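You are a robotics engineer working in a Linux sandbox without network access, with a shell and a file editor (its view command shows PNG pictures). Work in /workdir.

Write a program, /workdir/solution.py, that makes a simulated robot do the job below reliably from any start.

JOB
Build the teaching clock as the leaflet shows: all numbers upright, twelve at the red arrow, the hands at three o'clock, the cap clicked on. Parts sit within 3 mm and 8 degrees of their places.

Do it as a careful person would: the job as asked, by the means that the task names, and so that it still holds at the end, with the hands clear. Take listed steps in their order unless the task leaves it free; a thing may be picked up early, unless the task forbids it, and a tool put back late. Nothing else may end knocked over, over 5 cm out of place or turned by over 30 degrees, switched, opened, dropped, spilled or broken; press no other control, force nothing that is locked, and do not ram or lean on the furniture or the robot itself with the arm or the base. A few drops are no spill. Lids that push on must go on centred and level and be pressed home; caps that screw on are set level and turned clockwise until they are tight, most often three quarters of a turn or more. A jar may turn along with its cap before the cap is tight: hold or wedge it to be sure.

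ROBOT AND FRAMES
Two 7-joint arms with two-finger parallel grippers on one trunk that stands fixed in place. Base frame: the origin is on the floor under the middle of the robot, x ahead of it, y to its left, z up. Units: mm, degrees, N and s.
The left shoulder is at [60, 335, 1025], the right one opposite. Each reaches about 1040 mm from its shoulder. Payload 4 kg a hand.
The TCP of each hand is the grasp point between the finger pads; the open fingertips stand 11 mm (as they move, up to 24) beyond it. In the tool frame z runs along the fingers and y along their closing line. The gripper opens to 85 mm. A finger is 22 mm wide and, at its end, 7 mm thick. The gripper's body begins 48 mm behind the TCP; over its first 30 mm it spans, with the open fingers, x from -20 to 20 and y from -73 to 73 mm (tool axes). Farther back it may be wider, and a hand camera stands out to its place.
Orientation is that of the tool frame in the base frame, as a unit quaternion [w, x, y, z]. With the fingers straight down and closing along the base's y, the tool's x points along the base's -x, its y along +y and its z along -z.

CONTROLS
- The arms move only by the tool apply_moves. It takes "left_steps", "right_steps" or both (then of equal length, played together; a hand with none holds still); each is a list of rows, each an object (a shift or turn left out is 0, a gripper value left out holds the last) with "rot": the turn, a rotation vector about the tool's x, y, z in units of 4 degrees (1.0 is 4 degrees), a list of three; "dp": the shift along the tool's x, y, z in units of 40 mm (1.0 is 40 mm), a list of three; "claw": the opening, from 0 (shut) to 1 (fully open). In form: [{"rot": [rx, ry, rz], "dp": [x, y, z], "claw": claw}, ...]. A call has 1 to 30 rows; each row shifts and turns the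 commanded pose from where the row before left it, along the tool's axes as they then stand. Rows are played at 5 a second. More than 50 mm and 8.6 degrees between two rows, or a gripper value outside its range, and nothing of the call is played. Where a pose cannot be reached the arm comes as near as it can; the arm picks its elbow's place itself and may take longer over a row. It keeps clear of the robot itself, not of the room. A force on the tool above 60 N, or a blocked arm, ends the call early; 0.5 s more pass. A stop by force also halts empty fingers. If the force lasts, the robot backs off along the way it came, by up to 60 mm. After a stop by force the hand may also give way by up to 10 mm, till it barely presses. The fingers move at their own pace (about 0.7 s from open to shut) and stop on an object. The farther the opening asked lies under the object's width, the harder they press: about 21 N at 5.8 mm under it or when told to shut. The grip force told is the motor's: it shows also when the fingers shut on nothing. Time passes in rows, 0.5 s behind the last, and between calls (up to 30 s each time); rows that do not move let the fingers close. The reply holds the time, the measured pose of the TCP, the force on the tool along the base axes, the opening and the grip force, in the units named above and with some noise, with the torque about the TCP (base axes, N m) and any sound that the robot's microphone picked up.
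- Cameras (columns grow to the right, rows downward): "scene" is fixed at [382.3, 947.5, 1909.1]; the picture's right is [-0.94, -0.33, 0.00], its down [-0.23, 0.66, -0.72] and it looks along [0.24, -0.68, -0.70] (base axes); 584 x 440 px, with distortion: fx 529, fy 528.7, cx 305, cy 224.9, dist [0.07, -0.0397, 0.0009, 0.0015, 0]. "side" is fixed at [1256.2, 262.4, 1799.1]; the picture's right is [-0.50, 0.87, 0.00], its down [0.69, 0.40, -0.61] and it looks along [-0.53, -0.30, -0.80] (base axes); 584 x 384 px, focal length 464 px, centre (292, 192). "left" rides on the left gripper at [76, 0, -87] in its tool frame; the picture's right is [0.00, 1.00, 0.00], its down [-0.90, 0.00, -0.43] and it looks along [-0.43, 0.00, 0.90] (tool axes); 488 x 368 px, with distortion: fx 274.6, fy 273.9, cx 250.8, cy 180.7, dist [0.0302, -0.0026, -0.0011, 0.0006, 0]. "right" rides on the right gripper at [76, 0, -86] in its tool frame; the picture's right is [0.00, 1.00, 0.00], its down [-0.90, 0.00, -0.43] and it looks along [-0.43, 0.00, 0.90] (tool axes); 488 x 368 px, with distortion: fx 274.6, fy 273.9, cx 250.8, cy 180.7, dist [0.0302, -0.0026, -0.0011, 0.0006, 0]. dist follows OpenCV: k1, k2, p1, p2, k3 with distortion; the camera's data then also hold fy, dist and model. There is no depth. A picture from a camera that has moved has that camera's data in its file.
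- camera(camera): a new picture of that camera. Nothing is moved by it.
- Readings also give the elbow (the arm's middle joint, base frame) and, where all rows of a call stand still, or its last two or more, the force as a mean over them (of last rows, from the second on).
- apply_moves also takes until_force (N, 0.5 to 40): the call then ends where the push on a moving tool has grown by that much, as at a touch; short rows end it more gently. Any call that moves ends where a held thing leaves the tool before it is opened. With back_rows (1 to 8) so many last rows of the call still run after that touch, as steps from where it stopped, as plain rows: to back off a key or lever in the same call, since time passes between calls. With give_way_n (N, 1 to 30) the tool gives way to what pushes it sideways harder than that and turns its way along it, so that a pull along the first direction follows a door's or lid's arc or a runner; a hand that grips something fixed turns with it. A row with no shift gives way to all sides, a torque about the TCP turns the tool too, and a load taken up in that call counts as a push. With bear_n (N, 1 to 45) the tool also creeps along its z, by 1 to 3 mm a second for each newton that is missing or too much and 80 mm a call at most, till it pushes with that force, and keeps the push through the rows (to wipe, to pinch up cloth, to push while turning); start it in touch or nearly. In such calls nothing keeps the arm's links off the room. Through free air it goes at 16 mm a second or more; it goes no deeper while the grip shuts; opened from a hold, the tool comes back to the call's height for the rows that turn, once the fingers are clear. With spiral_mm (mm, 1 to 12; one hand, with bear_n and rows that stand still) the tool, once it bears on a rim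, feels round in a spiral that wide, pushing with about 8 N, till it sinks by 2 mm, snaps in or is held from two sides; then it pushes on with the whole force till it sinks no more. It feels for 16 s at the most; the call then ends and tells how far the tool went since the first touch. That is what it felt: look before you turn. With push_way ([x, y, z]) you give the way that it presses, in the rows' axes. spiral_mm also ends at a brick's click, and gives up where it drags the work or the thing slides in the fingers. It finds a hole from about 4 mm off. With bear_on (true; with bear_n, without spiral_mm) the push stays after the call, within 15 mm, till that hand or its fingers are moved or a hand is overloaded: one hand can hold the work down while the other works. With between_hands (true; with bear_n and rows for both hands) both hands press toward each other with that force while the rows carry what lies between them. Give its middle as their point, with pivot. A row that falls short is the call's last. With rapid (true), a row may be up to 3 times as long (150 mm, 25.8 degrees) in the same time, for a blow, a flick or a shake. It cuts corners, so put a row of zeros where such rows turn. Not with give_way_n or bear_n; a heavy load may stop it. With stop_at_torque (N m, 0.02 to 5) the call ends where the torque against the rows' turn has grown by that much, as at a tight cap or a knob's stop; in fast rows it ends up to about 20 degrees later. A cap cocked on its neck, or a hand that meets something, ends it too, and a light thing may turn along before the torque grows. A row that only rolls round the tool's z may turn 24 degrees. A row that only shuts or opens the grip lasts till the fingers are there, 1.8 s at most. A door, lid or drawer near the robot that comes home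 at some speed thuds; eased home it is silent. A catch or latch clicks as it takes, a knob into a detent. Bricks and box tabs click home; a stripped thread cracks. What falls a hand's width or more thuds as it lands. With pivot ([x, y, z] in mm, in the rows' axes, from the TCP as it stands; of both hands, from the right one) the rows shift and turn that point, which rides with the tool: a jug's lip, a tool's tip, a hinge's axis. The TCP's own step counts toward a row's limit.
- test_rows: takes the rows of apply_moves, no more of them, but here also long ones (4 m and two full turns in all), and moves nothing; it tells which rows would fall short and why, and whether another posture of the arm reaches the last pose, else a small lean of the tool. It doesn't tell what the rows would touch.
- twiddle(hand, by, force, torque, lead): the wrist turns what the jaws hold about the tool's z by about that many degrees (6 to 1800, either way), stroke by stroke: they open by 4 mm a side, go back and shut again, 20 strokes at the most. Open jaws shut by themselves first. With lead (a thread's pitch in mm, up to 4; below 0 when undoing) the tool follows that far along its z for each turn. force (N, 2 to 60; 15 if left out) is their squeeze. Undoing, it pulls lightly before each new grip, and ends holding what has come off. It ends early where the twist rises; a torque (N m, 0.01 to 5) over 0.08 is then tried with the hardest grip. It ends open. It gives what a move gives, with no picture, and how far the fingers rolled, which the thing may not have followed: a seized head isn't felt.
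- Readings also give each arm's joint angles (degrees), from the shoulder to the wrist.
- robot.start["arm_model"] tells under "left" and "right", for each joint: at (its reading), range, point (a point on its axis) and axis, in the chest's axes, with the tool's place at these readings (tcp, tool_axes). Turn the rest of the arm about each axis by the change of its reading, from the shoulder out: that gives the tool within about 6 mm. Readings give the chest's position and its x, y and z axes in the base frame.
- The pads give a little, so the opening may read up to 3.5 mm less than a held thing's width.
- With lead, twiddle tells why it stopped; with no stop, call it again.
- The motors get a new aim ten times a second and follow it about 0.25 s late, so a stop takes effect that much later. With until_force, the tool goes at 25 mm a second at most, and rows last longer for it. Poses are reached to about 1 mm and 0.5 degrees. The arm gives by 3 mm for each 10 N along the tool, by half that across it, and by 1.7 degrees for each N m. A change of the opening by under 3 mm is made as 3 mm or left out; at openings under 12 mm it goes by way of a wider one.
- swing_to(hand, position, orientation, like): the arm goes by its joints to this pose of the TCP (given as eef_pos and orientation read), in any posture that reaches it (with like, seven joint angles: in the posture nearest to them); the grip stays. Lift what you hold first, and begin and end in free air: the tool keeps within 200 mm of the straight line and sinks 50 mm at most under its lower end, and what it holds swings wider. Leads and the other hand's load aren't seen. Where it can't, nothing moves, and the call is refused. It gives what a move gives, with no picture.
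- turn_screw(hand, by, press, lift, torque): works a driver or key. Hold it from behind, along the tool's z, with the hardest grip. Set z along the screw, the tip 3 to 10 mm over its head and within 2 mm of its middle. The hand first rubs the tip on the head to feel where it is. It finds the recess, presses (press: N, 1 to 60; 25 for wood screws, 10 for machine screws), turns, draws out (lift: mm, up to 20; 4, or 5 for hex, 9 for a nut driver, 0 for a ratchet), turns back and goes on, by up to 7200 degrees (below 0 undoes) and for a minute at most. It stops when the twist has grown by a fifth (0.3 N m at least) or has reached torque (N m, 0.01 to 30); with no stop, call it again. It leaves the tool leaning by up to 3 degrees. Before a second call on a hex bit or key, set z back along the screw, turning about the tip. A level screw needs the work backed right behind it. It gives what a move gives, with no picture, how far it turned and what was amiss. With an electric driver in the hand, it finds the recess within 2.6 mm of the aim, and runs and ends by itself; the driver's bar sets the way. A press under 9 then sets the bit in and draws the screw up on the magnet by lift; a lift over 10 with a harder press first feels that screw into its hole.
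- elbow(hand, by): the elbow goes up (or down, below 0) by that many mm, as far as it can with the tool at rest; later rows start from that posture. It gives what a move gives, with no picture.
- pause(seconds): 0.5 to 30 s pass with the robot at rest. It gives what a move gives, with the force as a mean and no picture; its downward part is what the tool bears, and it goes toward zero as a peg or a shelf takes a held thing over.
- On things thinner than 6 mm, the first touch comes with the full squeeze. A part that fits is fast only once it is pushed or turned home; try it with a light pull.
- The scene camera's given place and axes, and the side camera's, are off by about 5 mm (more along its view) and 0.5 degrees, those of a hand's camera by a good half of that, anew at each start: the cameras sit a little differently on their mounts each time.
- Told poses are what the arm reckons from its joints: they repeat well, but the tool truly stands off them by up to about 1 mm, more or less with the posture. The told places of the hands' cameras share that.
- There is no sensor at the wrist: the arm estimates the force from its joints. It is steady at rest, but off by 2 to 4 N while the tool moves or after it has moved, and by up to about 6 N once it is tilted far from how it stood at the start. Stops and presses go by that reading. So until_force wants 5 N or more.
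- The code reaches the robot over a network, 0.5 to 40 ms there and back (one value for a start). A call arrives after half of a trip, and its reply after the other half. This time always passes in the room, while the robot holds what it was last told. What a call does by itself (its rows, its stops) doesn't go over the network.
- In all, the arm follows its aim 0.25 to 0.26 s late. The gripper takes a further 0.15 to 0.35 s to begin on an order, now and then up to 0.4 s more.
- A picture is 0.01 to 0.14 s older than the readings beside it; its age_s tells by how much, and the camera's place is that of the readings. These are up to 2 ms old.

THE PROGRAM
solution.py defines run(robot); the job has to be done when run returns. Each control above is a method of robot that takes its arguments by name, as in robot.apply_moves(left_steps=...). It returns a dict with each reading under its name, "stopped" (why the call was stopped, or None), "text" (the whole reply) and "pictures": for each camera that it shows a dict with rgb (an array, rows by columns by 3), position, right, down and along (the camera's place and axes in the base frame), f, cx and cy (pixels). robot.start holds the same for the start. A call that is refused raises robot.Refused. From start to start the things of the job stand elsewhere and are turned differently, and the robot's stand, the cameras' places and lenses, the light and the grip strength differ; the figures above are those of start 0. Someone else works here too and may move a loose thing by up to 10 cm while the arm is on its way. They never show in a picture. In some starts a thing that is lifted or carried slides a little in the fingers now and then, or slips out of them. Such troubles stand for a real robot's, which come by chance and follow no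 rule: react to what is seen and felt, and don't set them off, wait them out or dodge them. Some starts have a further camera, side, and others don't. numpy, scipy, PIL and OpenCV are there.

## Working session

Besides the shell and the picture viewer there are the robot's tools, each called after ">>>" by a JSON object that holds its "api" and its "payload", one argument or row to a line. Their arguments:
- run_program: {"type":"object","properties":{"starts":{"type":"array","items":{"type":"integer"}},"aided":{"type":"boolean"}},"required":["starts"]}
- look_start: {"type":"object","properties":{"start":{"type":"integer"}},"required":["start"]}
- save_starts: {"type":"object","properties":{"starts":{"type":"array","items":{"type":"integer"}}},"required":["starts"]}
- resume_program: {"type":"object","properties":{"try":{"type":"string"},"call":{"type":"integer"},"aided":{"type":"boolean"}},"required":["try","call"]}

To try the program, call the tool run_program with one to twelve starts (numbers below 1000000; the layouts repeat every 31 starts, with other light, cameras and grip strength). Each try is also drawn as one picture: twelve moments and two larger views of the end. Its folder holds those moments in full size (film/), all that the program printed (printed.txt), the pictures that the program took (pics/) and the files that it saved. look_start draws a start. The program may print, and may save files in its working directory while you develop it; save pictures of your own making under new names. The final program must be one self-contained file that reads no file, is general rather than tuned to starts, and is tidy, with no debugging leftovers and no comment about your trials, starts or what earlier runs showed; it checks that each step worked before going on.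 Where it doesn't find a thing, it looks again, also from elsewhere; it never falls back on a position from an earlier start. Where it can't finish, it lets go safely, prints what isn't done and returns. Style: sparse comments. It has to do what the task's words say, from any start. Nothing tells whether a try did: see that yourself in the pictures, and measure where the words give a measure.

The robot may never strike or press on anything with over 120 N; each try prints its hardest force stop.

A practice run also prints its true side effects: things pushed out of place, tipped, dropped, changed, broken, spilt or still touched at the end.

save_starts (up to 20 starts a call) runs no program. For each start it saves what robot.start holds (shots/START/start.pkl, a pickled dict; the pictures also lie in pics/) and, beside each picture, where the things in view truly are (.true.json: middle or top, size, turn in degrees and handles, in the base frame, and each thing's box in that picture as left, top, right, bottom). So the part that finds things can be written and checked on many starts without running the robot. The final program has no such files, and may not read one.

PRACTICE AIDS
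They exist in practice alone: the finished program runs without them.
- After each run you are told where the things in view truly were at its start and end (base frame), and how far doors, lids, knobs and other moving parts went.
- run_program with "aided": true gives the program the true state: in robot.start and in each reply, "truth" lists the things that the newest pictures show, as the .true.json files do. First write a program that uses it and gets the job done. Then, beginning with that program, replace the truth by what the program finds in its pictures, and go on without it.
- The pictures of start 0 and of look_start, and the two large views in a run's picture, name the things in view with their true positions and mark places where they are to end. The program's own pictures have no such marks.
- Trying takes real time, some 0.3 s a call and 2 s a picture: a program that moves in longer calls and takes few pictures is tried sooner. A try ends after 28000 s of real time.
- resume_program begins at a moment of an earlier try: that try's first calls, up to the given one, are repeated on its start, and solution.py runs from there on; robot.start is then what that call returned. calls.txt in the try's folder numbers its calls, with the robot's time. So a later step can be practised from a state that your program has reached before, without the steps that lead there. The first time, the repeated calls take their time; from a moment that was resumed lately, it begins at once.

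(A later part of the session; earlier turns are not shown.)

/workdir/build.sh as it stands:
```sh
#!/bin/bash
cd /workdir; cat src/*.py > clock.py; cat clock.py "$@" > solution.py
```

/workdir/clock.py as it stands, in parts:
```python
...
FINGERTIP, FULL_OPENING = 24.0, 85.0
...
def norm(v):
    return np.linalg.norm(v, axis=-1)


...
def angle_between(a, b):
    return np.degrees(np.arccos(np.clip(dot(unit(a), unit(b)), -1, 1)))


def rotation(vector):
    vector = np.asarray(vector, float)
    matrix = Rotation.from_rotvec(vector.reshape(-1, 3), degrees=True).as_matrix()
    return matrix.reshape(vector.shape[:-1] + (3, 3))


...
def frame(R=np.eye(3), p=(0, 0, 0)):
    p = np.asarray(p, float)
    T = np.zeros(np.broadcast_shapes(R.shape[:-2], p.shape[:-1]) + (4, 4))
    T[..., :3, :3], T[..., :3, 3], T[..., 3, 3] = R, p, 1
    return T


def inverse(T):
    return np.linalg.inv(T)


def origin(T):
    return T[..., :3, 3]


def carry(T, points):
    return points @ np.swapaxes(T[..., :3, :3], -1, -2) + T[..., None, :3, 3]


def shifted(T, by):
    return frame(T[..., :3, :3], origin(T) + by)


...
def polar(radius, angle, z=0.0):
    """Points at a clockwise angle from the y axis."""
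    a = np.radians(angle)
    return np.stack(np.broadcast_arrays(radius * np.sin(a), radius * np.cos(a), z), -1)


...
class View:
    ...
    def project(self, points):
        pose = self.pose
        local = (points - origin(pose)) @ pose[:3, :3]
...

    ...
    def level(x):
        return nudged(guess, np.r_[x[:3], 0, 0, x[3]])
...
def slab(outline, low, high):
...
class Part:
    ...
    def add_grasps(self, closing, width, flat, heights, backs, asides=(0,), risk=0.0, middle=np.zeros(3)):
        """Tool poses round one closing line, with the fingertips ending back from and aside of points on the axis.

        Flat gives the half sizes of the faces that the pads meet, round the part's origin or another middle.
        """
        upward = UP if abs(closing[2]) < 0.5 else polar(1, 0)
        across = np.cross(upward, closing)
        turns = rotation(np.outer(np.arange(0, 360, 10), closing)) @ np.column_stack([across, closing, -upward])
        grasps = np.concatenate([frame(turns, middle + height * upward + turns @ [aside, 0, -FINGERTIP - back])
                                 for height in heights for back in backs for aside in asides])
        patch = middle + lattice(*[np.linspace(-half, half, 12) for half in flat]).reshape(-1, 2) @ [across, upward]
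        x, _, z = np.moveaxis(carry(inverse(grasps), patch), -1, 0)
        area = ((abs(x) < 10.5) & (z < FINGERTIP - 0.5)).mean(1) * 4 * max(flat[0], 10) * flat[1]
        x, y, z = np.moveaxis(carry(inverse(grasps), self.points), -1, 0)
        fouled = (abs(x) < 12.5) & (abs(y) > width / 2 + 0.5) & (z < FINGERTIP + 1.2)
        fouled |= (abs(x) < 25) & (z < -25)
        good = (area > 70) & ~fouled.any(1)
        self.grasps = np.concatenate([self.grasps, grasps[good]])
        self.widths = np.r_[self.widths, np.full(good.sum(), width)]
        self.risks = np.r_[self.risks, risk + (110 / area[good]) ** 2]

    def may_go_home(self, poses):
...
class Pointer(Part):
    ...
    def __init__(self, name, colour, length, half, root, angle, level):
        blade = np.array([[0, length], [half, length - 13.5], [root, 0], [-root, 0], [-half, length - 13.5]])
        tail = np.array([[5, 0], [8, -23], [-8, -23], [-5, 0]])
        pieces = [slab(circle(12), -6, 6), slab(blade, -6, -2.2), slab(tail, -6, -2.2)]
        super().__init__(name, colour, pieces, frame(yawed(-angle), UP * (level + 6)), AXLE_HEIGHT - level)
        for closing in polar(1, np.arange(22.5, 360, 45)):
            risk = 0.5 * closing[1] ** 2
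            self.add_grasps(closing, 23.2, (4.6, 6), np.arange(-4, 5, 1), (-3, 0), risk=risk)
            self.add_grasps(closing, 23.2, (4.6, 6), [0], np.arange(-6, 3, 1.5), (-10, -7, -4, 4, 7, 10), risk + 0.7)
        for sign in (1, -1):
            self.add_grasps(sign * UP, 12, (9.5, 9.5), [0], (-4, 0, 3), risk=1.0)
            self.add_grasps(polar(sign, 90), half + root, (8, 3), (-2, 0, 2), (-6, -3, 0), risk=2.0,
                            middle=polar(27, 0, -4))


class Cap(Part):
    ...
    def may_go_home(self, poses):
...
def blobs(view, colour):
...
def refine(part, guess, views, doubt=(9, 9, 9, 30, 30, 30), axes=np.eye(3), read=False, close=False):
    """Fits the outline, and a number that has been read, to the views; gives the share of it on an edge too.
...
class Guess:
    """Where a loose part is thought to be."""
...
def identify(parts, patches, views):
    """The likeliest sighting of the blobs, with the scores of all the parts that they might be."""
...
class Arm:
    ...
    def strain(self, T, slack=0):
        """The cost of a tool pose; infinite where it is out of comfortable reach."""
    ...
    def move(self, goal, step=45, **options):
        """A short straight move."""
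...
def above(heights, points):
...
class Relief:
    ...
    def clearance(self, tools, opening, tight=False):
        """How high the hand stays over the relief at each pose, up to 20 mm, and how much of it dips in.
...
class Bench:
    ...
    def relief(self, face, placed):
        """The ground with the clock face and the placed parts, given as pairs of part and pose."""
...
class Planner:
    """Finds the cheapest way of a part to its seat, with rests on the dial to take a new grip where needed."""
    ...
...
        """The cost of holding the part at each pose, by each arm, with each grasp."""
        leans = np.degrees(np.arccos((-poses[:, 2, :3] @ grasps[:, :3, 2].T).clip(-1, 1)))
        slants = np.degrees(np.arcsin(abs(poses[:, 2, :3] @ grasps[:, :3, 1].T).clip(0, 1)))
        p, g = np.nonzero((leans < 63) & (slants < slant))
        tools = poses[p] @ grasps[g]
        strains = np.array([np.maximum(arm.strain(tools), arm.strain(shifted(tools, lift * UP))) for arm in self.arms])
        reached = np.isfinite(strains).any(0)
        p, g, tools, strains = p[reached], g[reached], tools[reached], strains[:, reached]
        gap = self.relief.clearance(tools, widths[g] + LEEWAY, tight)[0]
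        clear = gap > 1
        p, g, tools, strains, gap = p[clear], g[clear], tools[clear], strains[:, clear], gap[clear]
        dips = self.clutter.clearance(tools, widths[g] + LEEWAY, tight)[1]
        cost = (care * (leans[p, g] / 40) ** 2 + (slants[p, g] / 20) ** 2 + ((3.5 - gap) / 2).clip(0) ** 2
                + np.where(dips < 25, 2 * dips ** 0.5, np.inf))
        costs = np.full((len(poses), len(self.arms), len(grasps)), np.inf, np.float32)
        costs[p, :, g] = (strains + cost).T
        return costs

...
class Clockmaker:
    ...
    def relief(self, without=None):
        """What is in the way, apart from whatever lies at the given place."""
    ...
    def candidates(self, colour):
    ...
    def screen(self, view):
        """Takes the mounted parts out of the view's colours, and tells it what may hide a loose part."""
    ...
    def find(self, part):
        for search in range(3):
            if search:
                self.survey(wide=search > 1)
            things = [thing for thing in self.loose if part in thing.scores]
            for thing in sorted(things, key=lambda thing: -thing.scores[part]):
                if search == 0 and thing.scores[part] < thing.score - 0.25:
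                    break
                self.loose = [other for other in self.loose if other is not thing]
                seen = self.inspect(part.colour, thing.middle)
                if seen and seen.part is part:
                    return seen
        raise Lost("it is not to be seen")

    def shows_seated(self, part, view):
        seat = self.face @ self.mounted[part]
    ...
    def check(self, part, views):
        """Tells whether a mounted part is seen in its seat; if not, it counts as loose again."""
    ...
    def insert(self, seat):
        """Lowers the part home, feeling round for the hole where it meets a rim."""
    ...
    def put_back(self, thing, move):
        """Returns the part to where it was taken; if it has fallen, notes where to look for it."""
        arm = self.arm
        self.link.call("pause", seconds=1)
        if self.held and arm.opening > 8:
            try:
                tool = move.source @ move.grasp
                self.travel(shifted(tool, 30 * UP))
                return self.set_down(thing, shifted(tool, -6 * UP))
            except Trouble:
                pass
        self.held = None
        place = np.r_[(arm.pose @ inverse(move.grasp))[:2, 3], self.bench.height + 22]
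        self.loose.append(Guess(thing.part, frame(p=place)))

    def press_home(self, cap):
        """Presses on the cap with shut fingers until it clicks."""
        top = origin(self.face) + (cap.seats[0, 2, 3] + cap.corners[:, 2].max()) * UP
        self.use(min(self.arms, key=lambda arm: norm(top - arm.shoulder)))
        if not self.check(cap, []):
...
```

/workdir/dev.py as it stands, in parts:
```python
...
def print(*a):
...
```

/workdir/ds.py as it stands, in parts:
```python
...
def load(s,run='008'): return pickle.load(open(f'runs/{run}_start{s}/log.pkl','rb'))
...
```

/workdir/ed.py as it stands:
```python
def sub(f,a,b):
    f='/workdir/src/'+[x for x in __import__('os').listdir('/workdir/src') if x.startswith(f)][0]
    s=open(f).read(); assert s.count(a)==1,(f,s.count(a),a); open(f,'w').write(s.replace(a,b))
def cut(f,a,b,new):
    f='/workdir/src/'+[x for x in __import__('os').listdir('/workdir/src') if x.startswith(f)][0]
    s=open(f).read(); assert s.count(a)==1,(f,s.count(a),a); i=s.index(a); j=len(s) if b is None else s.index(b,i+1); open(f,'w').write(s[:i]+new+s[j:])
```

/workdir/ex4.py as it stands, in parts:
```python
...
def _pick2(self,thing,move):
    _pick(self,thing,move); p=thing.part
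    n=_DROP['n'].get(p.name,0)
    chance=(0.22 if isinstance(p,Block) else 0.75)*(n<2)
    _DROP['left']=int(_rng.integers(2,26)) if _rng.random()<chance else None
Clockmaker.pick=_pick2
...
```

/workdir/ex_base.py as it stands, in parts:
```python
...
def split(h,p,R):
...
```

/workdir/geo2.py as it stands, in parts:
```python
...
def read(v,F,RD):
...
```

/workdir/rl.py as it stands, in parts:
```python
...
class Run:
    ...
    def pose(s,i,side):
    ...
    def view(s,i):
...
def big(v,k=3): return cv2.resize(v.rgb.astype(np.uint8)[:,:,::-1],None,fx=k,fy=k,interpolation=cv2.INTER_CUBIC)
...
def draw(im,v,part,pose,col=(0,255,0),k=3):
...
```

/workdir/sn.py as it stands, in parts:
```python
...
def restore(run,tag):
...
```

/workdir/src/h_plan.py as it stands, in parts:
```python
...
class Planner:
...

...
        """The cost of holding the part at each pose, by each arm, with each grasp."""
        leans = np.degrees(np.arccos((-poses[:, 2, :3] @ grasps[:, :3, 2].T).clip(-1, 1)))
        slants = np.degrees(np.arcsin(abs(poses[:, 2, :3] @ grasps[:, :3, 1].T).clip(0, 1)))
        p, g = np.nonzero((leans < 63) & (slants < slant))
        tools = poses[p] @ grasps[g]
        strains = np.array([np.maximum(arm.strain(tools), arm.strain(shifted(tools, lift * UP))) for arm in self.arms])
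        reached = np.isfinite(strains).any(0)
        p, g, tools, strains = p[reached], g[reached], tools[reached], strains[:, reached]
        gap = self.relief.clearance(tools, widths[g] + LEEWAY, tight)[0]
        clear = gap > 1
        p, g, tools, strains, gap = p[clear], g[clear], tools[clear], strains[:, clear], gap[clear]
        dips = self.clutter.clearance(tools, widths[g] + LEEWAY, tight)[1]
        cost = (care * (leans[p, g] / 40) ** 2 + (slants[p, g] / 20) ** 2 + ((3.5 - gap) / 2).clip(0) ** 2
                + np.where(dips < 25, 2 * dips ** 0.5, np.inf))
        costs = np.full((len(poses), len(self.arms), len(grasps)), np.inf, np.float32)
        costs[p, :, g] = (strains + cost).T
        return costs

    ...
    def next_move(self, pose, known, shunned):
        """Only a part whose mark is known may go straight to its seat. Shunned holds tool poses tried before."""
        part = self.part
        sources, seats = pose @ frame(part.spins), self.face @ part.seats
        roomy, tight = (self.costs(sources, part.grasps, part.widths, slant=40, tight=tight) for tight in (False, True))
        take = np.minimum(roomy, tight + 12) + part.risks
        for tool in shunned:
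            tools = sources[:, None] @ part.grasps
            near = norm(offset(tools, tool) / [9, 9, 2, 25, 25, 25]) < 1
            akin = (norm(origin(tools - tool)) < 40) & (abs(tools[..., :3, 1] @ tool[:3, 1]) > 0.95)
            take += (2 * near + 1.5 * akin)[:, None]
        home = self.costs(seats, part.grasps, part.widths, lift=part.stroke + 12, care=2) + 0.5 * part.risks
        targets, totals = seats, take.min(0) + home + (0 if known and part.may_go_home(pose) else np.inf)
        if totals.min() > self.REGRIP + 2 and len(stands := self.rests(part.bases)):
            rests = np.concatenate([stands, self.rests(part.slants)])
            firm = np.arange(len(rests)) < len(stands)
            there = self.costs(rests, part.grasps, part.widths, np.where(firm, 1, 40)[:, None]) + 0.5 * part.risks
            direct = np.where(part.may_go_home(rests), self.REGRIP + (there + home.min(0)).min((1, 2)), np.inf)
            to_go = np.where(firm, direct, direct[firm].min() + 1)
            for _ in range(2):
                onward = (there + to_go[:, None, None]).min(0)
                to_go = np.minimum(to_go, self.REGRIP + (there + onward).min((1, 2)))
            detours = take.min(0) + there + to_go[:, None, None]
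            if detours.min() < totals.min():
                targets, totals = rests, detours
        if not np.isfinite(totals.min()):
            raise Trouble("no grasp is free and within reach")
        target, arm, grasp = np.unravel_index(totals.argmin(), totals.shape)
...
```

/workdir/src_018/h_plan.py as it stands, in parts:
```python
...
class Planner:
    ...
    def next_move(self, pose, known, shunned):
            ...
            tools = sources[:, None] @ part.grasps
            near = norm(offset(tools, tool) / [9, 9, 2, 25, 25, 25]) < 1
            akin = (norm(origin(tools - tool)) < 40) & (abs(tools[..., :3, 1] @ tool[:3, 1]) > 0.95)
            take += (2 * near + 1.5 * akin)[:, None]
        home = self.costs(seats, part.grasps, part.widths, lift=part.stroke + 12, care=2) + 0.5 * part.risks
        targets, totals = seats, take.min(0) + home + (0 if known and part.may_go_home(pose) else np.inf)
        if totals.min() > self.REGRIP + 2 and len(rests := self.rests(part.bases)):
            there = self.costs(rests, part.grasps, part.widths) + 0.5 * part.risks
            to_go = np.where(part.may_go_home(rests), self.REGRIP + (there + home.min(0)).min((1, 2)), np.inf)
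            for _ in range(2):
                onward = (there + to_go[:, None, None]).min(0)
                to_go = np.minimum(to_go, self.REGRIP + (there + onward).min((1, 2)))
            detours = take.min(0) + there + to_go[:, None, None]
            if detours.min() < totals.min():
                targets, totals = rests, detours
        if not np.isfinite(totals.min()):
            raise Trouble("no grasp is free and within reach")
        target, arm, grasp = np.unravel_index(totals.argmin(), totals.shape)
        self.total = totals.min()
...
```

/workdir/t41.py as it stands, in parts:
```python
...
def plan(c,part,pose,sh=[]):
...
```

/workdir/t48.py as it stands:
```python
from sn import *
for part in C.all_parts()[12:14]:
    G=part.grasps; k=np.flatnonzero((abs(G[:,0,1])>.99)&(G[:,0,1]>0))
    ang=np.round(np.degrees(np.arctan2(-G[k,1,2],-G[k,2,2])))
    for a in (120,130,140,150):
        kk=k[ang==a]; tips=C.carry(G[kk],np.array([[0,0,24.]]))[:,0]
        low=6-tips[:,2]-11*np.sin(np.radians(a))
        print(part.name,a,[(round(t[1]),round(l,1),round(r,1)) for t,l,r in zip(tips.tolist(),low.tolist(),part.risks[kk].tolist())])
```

```bash
cd /workdir && python3 - <<'E'
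from ed import *
sub('d_','''(8, 3), (-2, 0, 2), (-6, -3, 0), risk=2.0,
                            middle=polar(27, 0, -4))''','''(8, 4), (-3, -1.5, 0), (-7, -4), risk=2.0,
                            middle=polar(27, 0, -6))''')
sub('h_','(leans < 63)','(leans < 73)')
E
./build.sh dev.py ex4.py; python3 t48.py | head -4;  python3 t47.py | tail -7; python3 t46.py
```

```text
hour hand 120 [(21, 2.0, 2.7), (24, 3.5, 3.2), (21, 0.5, 2.6), (24, 2.0, 3.0), (21, -1.0, 2.6), (24, 0.5, 2.9)]
hour hand 130 [(22, 2.1, 2.7), (24, 4.0, 3.3), (22, 0.6, 2.6), (24, 2.5, 3.0), (22, -0.9, 2.5), (24, 1.0, 2.8)]
hour hand 140 [(23, 2.6, 2.7), (24, 4.9, 3.3), (23, 1.1, 2.6), (24, 3.4, 2.9), (23, -0.4, 2.5), (24, 1.9, 2.7)]
hour hand 150 [(23, 3.4, 2.6), (25, 6.0, 3.3), (23, 1.9, 2.5), (25, 4.5, 2.9), (23, 0.4, 2.5), (25, 3.0, 2.7)]
[-0. -0. -1.] 42 {22: (0, 30), 23: (0, 30), 68: (0, 50), 112: (0, 50), 113: (0, 50), 158: (0, 30)} 
[0. 0. 1.] 42 {67: (140, 140), 68: (130, 180), 90: (130, 180), 112: (130, 180), 113: (130, 170)} 
[1. 0. 0.] 42 {-1: (90, 90)} {-1: (90, 90)}
[-1. -0.  0.] 44 {-1: (90, 90)} {-1: (90, 90)}
[ 0.8  0.  -0.6] 42 {} 
[-0.8 -0.  -0.6] 40 {} 
[ 0.  -0.9 -0.3] 96 {90: (0, 140)} 
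hour hand 3304
  [0. 0. 1.] [-35, 10, 0]
   right rest cost 13.5 tilt 180->70 lean 40->70 [ 0.  22.5 -3.6] at [-42.5 -17.6  22.7] 3.8s
   left FINAL cost 1.0 tilt 0->0 lean 0->0 [ 0.  0. -3.] at [-0. -0.  6.] 0.1s
  [0. 0. 1.] [10, 260, -12]
   left rest cost 16.4 tilt 180->180 lean 0->0 [-0. -0.  2.] at [-42.5 -17.6   5. ] 3.8s
   left rest cost 13.5 tilt 180->70 lean 40->70 [ 0.  24.4 -4.4] at [-42.5 -17.6  22.7] 4.1s
   left FINAL cost 1.3 tilt 0->0 lean 0->0 [ 0.  0. -2.] at [-0. -0.  6.] 0.1s
  [0. 0. 1.] [-35, -30, 0]
   left rest cost 16.4 tilt 180->180 lean 0->0 [-0.  0.  2.] at [17.6 42.5  5. ] 4.0s
   left rest cost 13.4 tilt 180->70 lean 40->70 [ 0.  24.4 -4.4] at [-42.5 -17.6  22.7] 4.0s
   left FINAL cost 1.3 tilt 0->0 lean 0->0 [ 0.  0. -2.] at [-0. -0.  6.] 0.1s
  [1. 0. 0.] [-35, 10, 0]
   left rest cost 10.8 tilt 90->70 lean 40->53 [0. 0. 0.] at [-17.6 -42.5  22.7] 3.9s
   left FINAL cost 1.0 tilt 0->0 lean 0->0 [ 0.  0. -3.] at [-0. -0.  6.] 0.1s
  [1. 0. 0.] [10, 260, -12]
   left rest cost 12.1 tilt 90->52 lean 0->38 [-3.  0.  0.] at [-42.5 -17.6  12.2] 3.7s
   left FINAL cost 1.0 tilt 0->0 lean 0->0 [ 0.  0. -3.] at [-0. -0.  6.] 0.1s
  [1. 0. 0.] [-35, -30, 0]
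   left rest cost 12.2 tilt 90->52 lean 0->38 [-3.  0.  0.] at [-42.5 -17.6  12.2] 3.5s
   left FINAL cost 1.0 tilt 0->0 lean 0->0 [ 0.  0. -3.] at [-0. -0.  6.] 0.1s
minute hand 3236
  [0. 0. 1.] [-35, 10, 0]
   right rest cost 13.3 tilt 180->70 lean 40->70 [ 0.  22.5 -3.6] at [-42.5  17.6  22.7] 1.9s
   left FINAL cost 2.0 tilt 0->0 lean 0->0 [ 0.  0. -1.] at [-0.  0. 18.] 0.1s
  [0. 0. 1.] [10, 260, -12]
   right rest cost 13.2 tilt 180->70 lean 50->60 [ 0.  21.6 -4.5] at [ 17.6 -42.5  22.7] 1.7s
   left FINAL cost 1.0 tilt 0->0 lean 0->0 [ 0.  0. -3.] at [-0.  0. 18.] 0.1s
  [0. 0. 1.] [-35, -30, 0]
   left rest cost 13.4 tilt 180->70 lean 40->70 [ 0.  22.5 -3.6] at [-17.6  42.5  22.7] 1.8s
   left FINAL cost 1.8 tilt 0->0 lean 0->0 [ 0.  0. -2.] at [-0.  0. 18.] 0.1s
  [1. 0. 0.] [-35, 10, 0]
   left rest cost 10.7 tilt 90->70 lean 50->44 [0. 0. 0.] at [17.6 42.5 22.7] 1.9s
   left FINAL cost 1.4 tilt 0->0 lean 10->10 [ 0.2  0.5 -1. ] at [-0.  0. 18.] 0.1s
  [1. 0. 0.] [10, 260, -12]
   left rest cost 12.1 tilt 90->52 lean 0->38 [-3.  0.  0.] at [-42.5 -17.6  12.2] 1.8s
   left FINAL cost 1.3 tilt 0->0 lean 0->0 [ 0.  0. -2.] at [-0.  0. 18.] 0.1s
  [1. 0. 0.] [-35, -30, 0]
   right rest cost 12.3 tilt 90->52 lean 0->38 [-3.  0.  0.] at [-17.6 -42.5  12.2] 1.8s
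   left FINAL cost 0.9 tilt 0->0 lean 0->0 [ 0.  0. -3.] at [-0.  0. 18.] 0.1s
```

```bash
cd /workdir && python3 - <<'E'
from ed import *
sub('h_','(leans < 73)','(leans < lean)')
sub('h_','''    def costs(self, poses, grasps, widths, slant=1.0, lift=35.0, care=1.0, tight=False):
        """The cost of holding the part at each pose, by each arm, with each grasp."""
''','''    def costs(self, poses, lean=63, slant=1, lift=35, care=1, tight=False):
        """The cost of holding the part at each pose, by each arm, with each grasp.

        Lean limits the fingers' angle to the vertical, slant that of their closing line to the level.
        """
        grasps, widths = self.part.grasps, self.part.widths
''')
sub('h_','self.costs(sources, part.grasps, part.widths, slant=40, tight=tight)','self.costs(sources, slant=40, tight=tight)')
sub('h_','self.costs(seats, part.grasps, part.widths, lift','self.costs(seats, lift')
sub('h_','''self.costs(rests, part.grasps, part.widths, np.where(firm, 1, 40)[:, None]) + 0.5 * part.risks''','''self.costs(rests, *(np.where(firm, a, b)[:, None] for a, b in ((63, 73), (1, 40))))
            there += 0.5 * part.risks''')
sub('h_','''            there = self.costs(rests, *(np.where(firm, a, b)[:, None] for a, b in ((63, 73), (1, 40))))
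            there += 0.5 * part.risks''','''            there = np.concatenate([self.costs(stands), self.costs(slants, lean=73, slant=40)]) + 0.5 * part.risks''')
sub('h_','''            rests = np.concatenate([stands, self.rests(part.slants)])
            firm = np.arange(len(rests)) < len(stands)
''','''            slants = self.rests(part.slants)
            rests = np.concatenate([stands, slants])
''')
sub('h_','''            direct = np.where(part.may_go_home(rests), self.REGRIP + (there + home.min(0)).min((1, 2)), np.inf)
            to_go = np.where(firm, direct, direct[firm].min() + 1)
''','''            to_go = np.where(part.may_go_home(rests), self.REGRIP + (there + home.min(0)).min((1, 2)), np.inf)
            to_go[len(stands):] = to_go[:len(stands)].min() + 1
''')
sub('i_','''        self.loose.append(Guess(thing.part, frame(p=place)))
''','''        self.loose.append(Guess(thing.part, frame(p=place)))
        if move.final and norm(place[:2] - move.target[:2, 3]) < 20:
            self.mounted[thing.part] = inverse(self.face) @ move.target
            if self.check(thing.part, []):
                self.loose.pop()
''')
sub('i_','''if it has fallen, notes where to look for it."""''','''if it has fallen, notes where to look for it.

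        Where it fell over its seat, it may have gone home by itself.
        """''')
E
sed -i 's/chance=(0.22 if isinstance(p,Block) else 0.75)\*(n<2)/chance=(0.0 if isinstance(p,Block) else 0.8)*(n<3)/; s/_rng.integers(2,26)/_rng.integers(2,22)/' ex4.py; ./build.sh dev.py ex4.py; python3 t46.py | head -8; python3 t41.py | head -4; python3 t34.py | head -3; sed -n 50,85p src/h_plan.py
```

```text
hour hand 3304
  [0. 0. 1.] [-35, 10, 0]
   right rest cost 13.5 tilt 180->70 lean 40->70 [ 0.  22.5 -3.6] at [-42.5 -17.6  22.7] 3.9s
   left FINAL cost 1.0 tilt 0->0 lean 0->0 [ 0.  0. -3.] at [-0. -0.  6.] 0.1s
  [0. 0. 1.] [10, 260, -12]
   left rest cost 16.4 tilt 180->180 lean 0->0 [-0. -0.  2.] at [-42.5 -17.6   5. ] 3.8s
   left rest cost 13.5 tilt 180->70 lean 40->70 [ 0.  24.4 -4.4] at [-42.5 -17.6  22.7] 3.8s
   left FINAL cost 1.3 tilt 0->0 lean 0->0 [ 0.  0. -2.] at [-0. -0.  6.] 0.1s
017_start67
   right rest cost 15.8 tilt 90->90 lean 20->20 [-0.   2.3  5.4] at [-42.5 -17.6   9. ] 3.1s
   left rest cost 6.1 tilt 90->30 lean 20->40 [-0.   2.3  0.6] at [-42.5 -17.6  10.9] 3.1s
   left FINAL cost 0.4 tilt 0->0 lean 0->0 [ 0.  0. -5.] at [ 0.  0. 33.] 0.7s
015_start10 left False 9.591972288454464 3.7295062108748303 29.999999999999993 [-4.9  2.   4.8] 3.8726277351379395

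    def next_move(self, pose, known, shunned):
        """Only a part whose mark is known may go straight to its seat. Shunned holds tool poses tried before."""
        part = self.part
        sources, seats = pose @ frame(part.spins), self.face @ part.seats
        roomy, tight = (self.costs(sources, slant=40, tight=tight) for tight in (False, True))
        take = np.minimum(roomy, tight + 12) + part.risks
        for tool in shunned:
            tools = sources[:, None] @ part.grasps
            near = norm(offset(tools, tool) / [9, 9, 2, 25, 25, 25]) < 1
            akin = (norm(origin(tools - tool)) < 40) & (abs(tools[..., :3, 1] @ tool[:3, 1]) > 0.95)
            take += (2 * near + 1.5 * akin)[:, None]
        home = self.costs(seats, lift=part.stroke + 12, care=2) + 0.5 * part.risks
        targets, totals = seats, take.min(0) + home + (0 if known and part.may_go_home(pose) else np.inf)
        if totals.min() > self.REGRIP + 2 and len(stands := self.rests(part.bases)):
            slants = self.rests(part.slants)
            rests = np.concatenate([stands, slants])
            there = np.concatenate([self.costs(stands), self.costs(slants, lean=73, slant=40)]) + 0.5 * part.risks
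            to_go = np.where(part.may_go_home(rests), self.REGRIP + (there + home.min(0)).min((1, 2)), np.inf)
            to_go[len(stands):] = to_go[:len(stands)].min() + 1
            for _ in range(2):
                onward = (there + to_go[:, None, None]).min(0)
                to_go = np.minimum(to_go, self.REGRIP + (there + onward).min((1, 2)))
            detours = take.min(0) + there + to_go[:, None, None]
            if detours.min() < totals.min():
                targets, totals = rests, detours
        if not np.isfinite(totals.min()):
            raise Trouble("no grasp is free and within reach")
        target, arm, grasp = np.unravel_index(totals.argmin(), totals.shape)
        self.total = totals.min()
        return Move(self.arms[arm], part.grasps[grasp], part.widths[grasp], sources[take[:, arm, grasp].argmin()],
                    targets[target], targets is seats)

Traceback (most recent call last):
  File "/workdir/t34.py", line 8, in <module>
    m=pl.next_move(t.pose,True,[])
  File "/workdir/clock.py", line 1286, in next_move
    raise Trouble("no grasp is free and within reach")
clock.Trouble: no grasp is free and within reach
```

```bash
cd /workdir && cat > t49.py <<'E'
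from t41 import *
from rl import Run
import re,glob,sys
np.set_printoptions(precision=1)
for f in sorted(glob.glob('runs/01[6-9]*/dev.txt')):
    run=f.split('/')[1]; L=open(f).read().split('\n'); R=None
    for name in ('hour hand','minute hand'):
        ls=[(j,l) for j,l in enumerate(L) if f'inspect {name}' in l][:1]
        for j,l in ls:
            m=re.search(r'\[\s*([-\d.]+)\s+([-\d.]+)\s+([-\d.]+)\s*\] tilt (\d+)',l)
            if int(m[4])<4: continue
            R=R or Run(run); i=int(re.search(r'#(\d+)',l)[1]); p=np.array(m.groups()[:3],float)
            i0=[int(re.search(r'#(\d+)',x)[1]) for x in L[:j] if '=====' in x or 'inspect' in x or 'stock' in x][-1]
            c=restore(run,name); part=c.P[name]
            views=[c.screen(R.view(k)) for k in range(i0,i) if R.log[k][0]=='camera']
            pat=[min(b,key=lambda b:C.norm(np.cross(b.ray,p-v.eye))) for v in views if (b:=C.blobs(v,part.colour))]
            t=C.identify([part],pat,views)
            print(run[4:],name[0],len(views),l.split()[5],m[4],'-> %.2f'%t.fit,C.origin(t.pose)-p,end='')
            try: plan(c,part,t.pose)
            except C.Trouble: print(' NONE tilt',C.angle_between(t.pose[:3,2],C.UP))
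E
timeout 570 python3 t49.py | cut -c1-150
```

```text
start33 m 2 0.73 18 -> 0.65 [ 0.5 -0.2 -0.1]   right rest cost 8.1 tilt 21->0 lean 14->30 [ 2.3 -5.6  3.5] at [ 17.6 -42.5   5. ] 1.9s
start41 h 2 0.82 29 -> 0.71 [-0.1  0.   0.1]   left rest cost 9.4 tilt 26->0 lean 6->30 [-4.9  2.   4.8] at [ 17.6 -42.5   5. ] 4.0s
start47 h 2 0.68 30 -> 0.73 [-0.1  0.   0.4] NONE tilt 29.308416928707143
start52 h 2 0.68 39 -> 0.68 [-0.1 -0.4  0.1] NONE tilt 37.32079555869909
start53 h 2 0.74 14 -> 0.75 [-0.2  0.2  0.2]   left FINAL cost 2.7 tilt 18->0 lean 10->10 [ 0.2 -0.5 -1. ] at [ 0. -0.  6.] 0.1s
start56 h 2 0.82 23 -> 0.78 [-0.2 -0.1 -0.1]   left rest cost 8.4 tilt 21->0 lean 13->30 [ 2.3 -5.6  3.5] at [-42.5 -17.6   5. ] 4.0s
start111 h 2 0.81 20 -> 0.77 [0.1 0.4 0.6]   left FINAL cost 3.3 tilt 23->0 lean 18->20 [-0.4  0.9  0.2] at [0. 0. 6.] 0.1s
start103 h 2 0.78 29 -> 0.68 [ 0.3 -0.1  0.7]   left rest cost 10.2 tilt 30->0 lean 6->30 [-4.9  2.   4.8] at [ 17.6 -42.5   5. ] 4.4s
start121 h 2 0.73 22 -> 0.76 [-0.3  0.2  0.3]   left rest cost 8.0 tilt 19->0 lean 12->30 [ 2.3 -5.6  3.5] at [-17.6  42.5   5. ] 4.0s
start95 m 2 0.77 24 -> 0.68 [-0.3 -0.2 -0.2]   right rest cost 7.4 tilt 15->0 lean 5->20 [ 0.4 -0.9  1.2] at [ 17.6 -42.5   5. ] 1.8s
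```

```bash
cd /workdir && cat > t50.py <<'E'
from t41 import *
from rl import *
import re,glob,sys,pickle
out=[]; keep={}
for run,name in (('016_start41','hour hand'),('016_start47','hour hand'),('016_start52','hour hand'),('016_start33','minute hand')):
    L=open(f'runs/{run}/dev.txt').read().split('\n'); R=Run(run)
    j,l=[(j,l) for j,l in enumerate(L) if f'inspect {name}' in l][0]
    m=re.search(r'\[\s*([-\d.]+)\s+([-\d.]+)\s+([-\d.]+)\s*\] tilt (\d+)',l); i=int(re.search(r'#(\d+)',l)[1]); p=np.array(m.groups()[:3],float)
    i0=[int(re.search(r'#(\d+)',x)[1]) for x in L[:j] if '=====' in x or 'inspect' in x or 'stock' in x][-1]
    c=restore(run,name); part=c.P[name]; print(L[j+1][:120])
    views=[c.screen(R.view(k)) for k in range(i0,i) if R.log[k][0]=='camera']
    pat=[min(b,key=lambda b:C.norm(np.cross(b.ray,p-v.eye))) for v in views if (b:=C.blobs(v,part.colour))]
    t=C.identify([part],pat,views); keep[run]=t.pose; print(t.fit,C.refine(part,t.pose,views,close=True)[1],t.pose[2,:3])
    for v in views[:2]:
        im=big(v,4); draw(im,v,part,t.pose,k=4); q=((v.project(C.origin(t.pose)[None]+t.pose[:3,1]*14)[0])*4).astype(int)
        im=cv2.copyMakeBorder(im,200,200,200,200,0); out.append(im[q[1]+10:q[1]+390,q[0]+10:q[0]+390])
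pickle.dump(keep,open('tmp/tilted.pkl','wb'))
cv2.imwrite('tmp/a.png',np.vstack([np.hstack(out[:4]),np.hstack(out[4:8])]))
E
python3 t50.py
```

```text
[631 #457] PLAN hour hand left w23 tilt 29 lean 24->40 cost 8.1 tip [-7.1 -2.9  6.4] FINAL
0.7110603700335288 0.7495811125454884 [ 0.43 -0.09  0.9 ]
[584 #425] PLAN hour hand left w23 tilt 30 lean 12->40 cost 10.1 tip [7.1 2.9 6.4] rest
0.7270221159308108 0.7228116085055969 [-0.48 -0.08  0.87]
[607 #439] PLAN hour hand left w23 tilt 39 lean 13->50 cost 11.6 tip [5.9 2.5 7.7] rest
0.6760651650981354 0.7115873342527718 [-0.6  -0.09  0.8 ]
[876 #645] PLAN minute hand right w23 tilt 18 lean 14->30 cost 7.4 tip [ 0.6 -1.4  1.4] rest
0.6543425791631294 0.7566398005602175 [-0.27  0.24  0.93]
```

View /workdir/tmp/a.png

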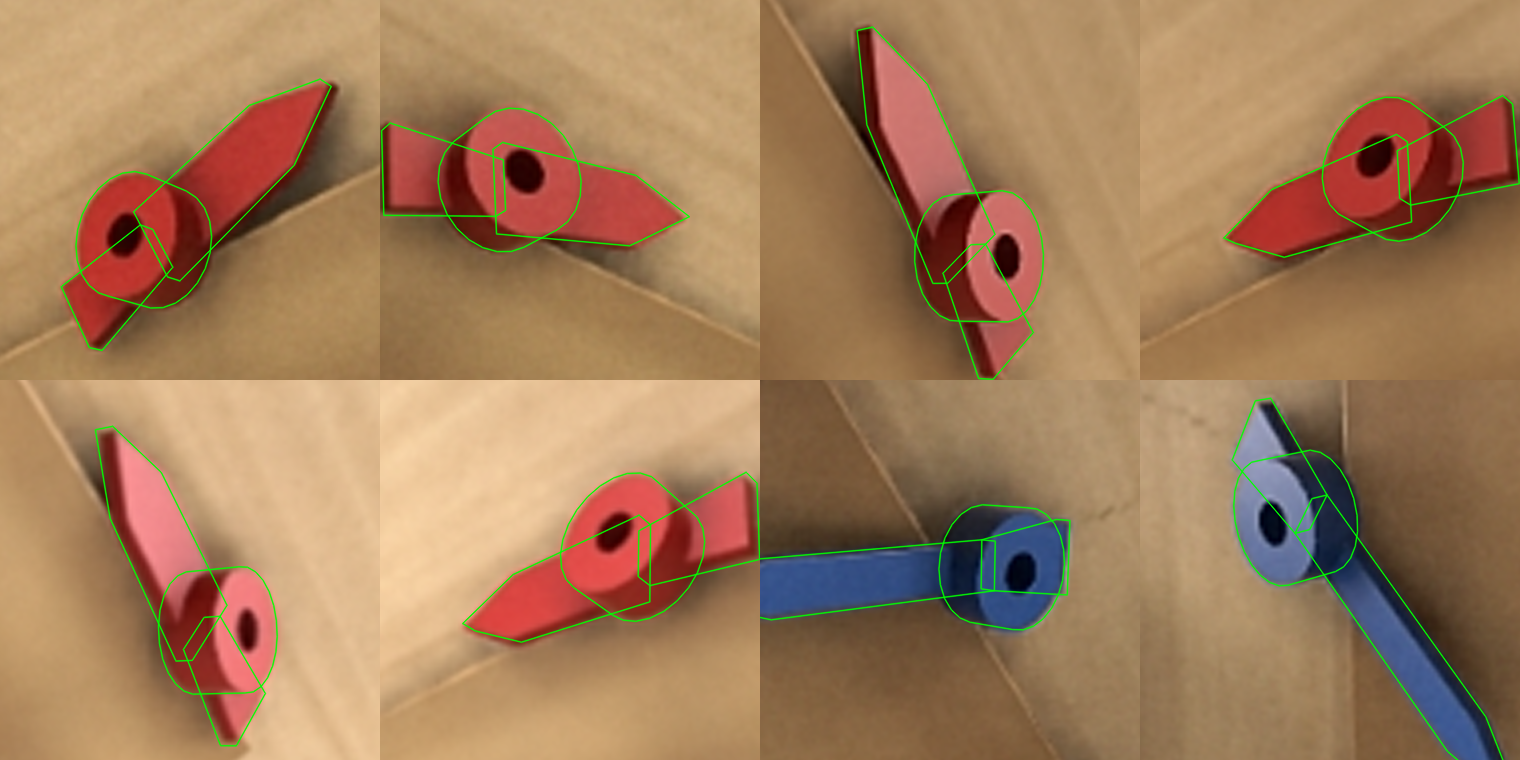

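```bash
cd /workdir && cat > t51.py <<'E'
from t41 import *
import pickle
for run,pose in pickle.load(open('tmp/tilted.pkl','rb')).items():
    name='minute hand' if run.endswith('33') else 'hour hand'
    c=restore(run,name); print(run,end='')
    for d in ([0,0,0],[0,0,-.7]):
        try: plan(c,c.P[name],C.shifted(pose,d))
        except C.Trouble: print(' NONE')
E
python3 - <<'E'
from ed import *
sub('d_','slab(blade, -6, -2.2), slab(tail, -6, -2.2)','slab(blade, -6, -2.3), slab(tail, -6, -2.3)')
E
./build.sh dev.py ex4.py; python3 t51.py; python3 - <<'E'
from ed import *
sub('d_','(-10, -7, -4, 4, 7, 10)','(-11, -9, -6, 6, 9, 11)')
E
./build.sh dev.py ex4.py; python3 t51.py
```

```text
016_start41   left rest cost 9.4 tilt 26->0 lean 6->30 [-4.9  2.   4.8] at [ 17.6 -42.5   5. ] 4.3s
   left rest cost 9.4 tilt 26->0 lean 6->30 [-4.9  2.   4.8] at [ 17.6 -42.5   5. ] 4.2s
016_start47 NONE
 NONE
016_start52 NONE
 NONE
016_start33   right rest cost 8.1 tilt 21->0 lean 14->30 [ 2.3 -5.6  3.5] at [ 17.6 -42.5   5. ] 1.9s
   right rest cost 8.1 tilt 21->0 lean 14->30 [ 2.3 -5.6  3.5] at [ 17.6 -42.5   5. ] 1.8s
016_start41   left rest cost 8.9 tilt 26->0 lean 6->30 [-7.2  3.   4.5] at [ 17.6 -42.5   5. ] 4.0s
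   left rest cost 8.9 tilt 26->0 lean 6->30 [-7.2  3.   4.5] at [ 17.6 -42.5   5. ] 4.2s
016_start47 NONE
 NONE
016_start52   left rest cost 12.5 tilt 37->52 lean 34->27 [4.8 2.  9.8] at [17.6 42.5 12.2] 3.6s
   left rest cost 12.5 tilt 37->52 lean 34->27 [4.8 2.  9.8] at [17.6 42.5 12.2] 3.6s
016_start33   right rest cost 8.1 tilt 21->0 lean 14->30 [ 2.  -4.8  3. ] at [ 17.6 -42.5   5. ] 1.8s
   right rest cost 8.1 tilt 21->0 lean 14->30 [ 2.  -4.8  3. ] at [ 17.6 -42.5   5. ] 1.8s
```

```bash
cd /workdir && python3 - <<'E'
from ed import *
sub('d_','(-11, -9, -6, 6, 9, 11)','(-10, -7, -4, 4, 7, 10)')
sub('d_','(abs(x) < 12.5) & (abs(y) > width / 2 + 0.5) & (z < FINGERTIP + 1.2)','(abs(x) < 12) & (abs(y) > width / 2 + 0.5) & (z < FINGERTIP + 0.8)')
E
./build.sh dev.py ex4.py; python3 t51.py; python3 - <<'E'
import sys; sys.path.insert(0,'/workdir')
from t41 import *
c=restore('018_start98','block 7'); t=[t for t in c.loose if t.part.name=='block 7'][0]; plan(c,t.part,t.pose@C.frame(C.rotation([90,0,0])))
print([len(p.grasps) for p in c.parts])
E
```

```text
016_start41   left FINAL cost 7.9 tilt 26->0 lean 23->40 [-7.1 -2.9  6.4] at [ 0. -0.  6.] 4.7s
   left FINAL cost 7.9 tilt 26->0 lean 23->40 [-7.1 -2.9  6.4] at [ 0. -0.  6.] 4.3s
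016_start47 NONE
 NONE
016_start52   left rest cost 11.3 tilt 37->52 lean 16->18 [5.9 2.5 7.7] at [ 42.5 -17.6  12.2] 3.8s
   left rest cost 11.3 tilt 37->52 lean 16->18 [5.9 2.5 7.7] at [ 42.5 -17.6  12.2] 4.1s
016_start33   right rest cost 8.1 tilt 21->0 lean 14->30 [ 2.3 -5.6  3.5] at [ 17.6 -42.5   5. ] 2.2s
   right rest cost 8.1 tilt 21->0 lean 14->30 [ 2.3 -5.6  3.5] at [ 17.6 -42.5   5. ] 2.2s
   left rest cost 14.0 tilt 90->90 lean 30->30 [ 3.5 -1.   0. ] at [-42.5  17.6  12.9] 11.3s
[9492, 3936, 3940, 9492, 3936, 3940, 9492, 3936, 3940, 9492, 3936, 3940, 3616, 3596, 1798]
```

```bash
cd /workdir && cat > t52.py <<'E'
from t41 import *
import pickle
pose=pickle.load(open('tmp/tilted.pkl','rb'))['016_start47']; c=restore('016_start47','hour hand'); part=c.P['hour hand']; G=part.grasps
print(C.origin(pose),c.face[:3,3],[(t.part.name,C.origin(t.pose)) for t in c.loose if C.norm(t.middle-C.origin(pose))<90])
pl=C.Planner(c.arms,part,c.face,c.relief(without=C.origin(pose)),c.bench.clutter)
tips=C.carry(G,np.array([[0,0,24.]]))[:,0]
k=np.flatnonzero(C.norm(tips-[7.1,2.9,6.4])<.3); T=pose@G[k]
print(k,pl.relief.clearance(T,part.widths[k]+11),pl.clutter.clearance(T,part.widths[k]+11),c.arms[0].strain(T),c.arms[0].strain(C.shifted(T,35*C.UP)),np.degrees(np.arcsin(T[:,2,1])))
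for tight in (False,True):
    take=pl.costs(pose[None],slant=40,tight=tight); g=np.flatnonzero(np.isfinite(take).any((0,1))); print(len(g),tips[g][:12])
there=pl.costs(pl.rests(part.bases)); print(there[:,:,k].min((0,1)), pl.costs(c.face@part.seats,lift=46)[:,:,k])
print(C.above(c.bench.ground,C.origin(pose)+C.polar(15,np.arange(0,360,45))))
E
python3 t52.py
```

```text
[749.8 380.5 861.8] [624.2 142.3 870.7] [('hour hand', array([750.9, 379.5, 857. ])), ('hour hand', array([740.4, 357.5, 873.6]))]
[1530 3067] (array([-26.4, -26.4]), array([24.5, 24.5])) (array([20., 20.]), array([0., 0.])) [ 0. inf] [ 0. inf] [-6.4  6.4]
0 []
0 []
[1.1 1. ] [[[inf inf]
  [inf inf]]]
[12.1 12.1 12.1 12.1 12.1 12.1 12.1 12.1]
```

```bash
cd /workdir && python3 - <<'E'
from ed import *
sub('i_','''                if seen and seen.part is part:
                    return seen
''','''                if seen and seen.part is part:
                    if self.candidates(part.colour) == [part]:
                        self.loose = [seen] + [other for other in self.loose if other.part.colour != part.colour]
                    return seen
''')
E
./build.sh dev.py ex4.py; sed -i "s/c=restore(run,name); print(run,end='')/c=restore(run,name); c.loose=[t for t in c.loose if t.part.name!=name]; print(run,end='')/" t51.py; python3 t51.py | sed -n 3,4p
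```

```text
016_start47   left rest cost 10.1 tilt 29->0 lean 13->40 [7.1 2.9 6.4] at [ 17.6 -42.5   5. ] 4.4s
   left rest cost 10.1 tilt 29->0 lean 13->40 [7.1 2.9 6.4] at [ 17.6 -42.5   5. ] 4.4s
```

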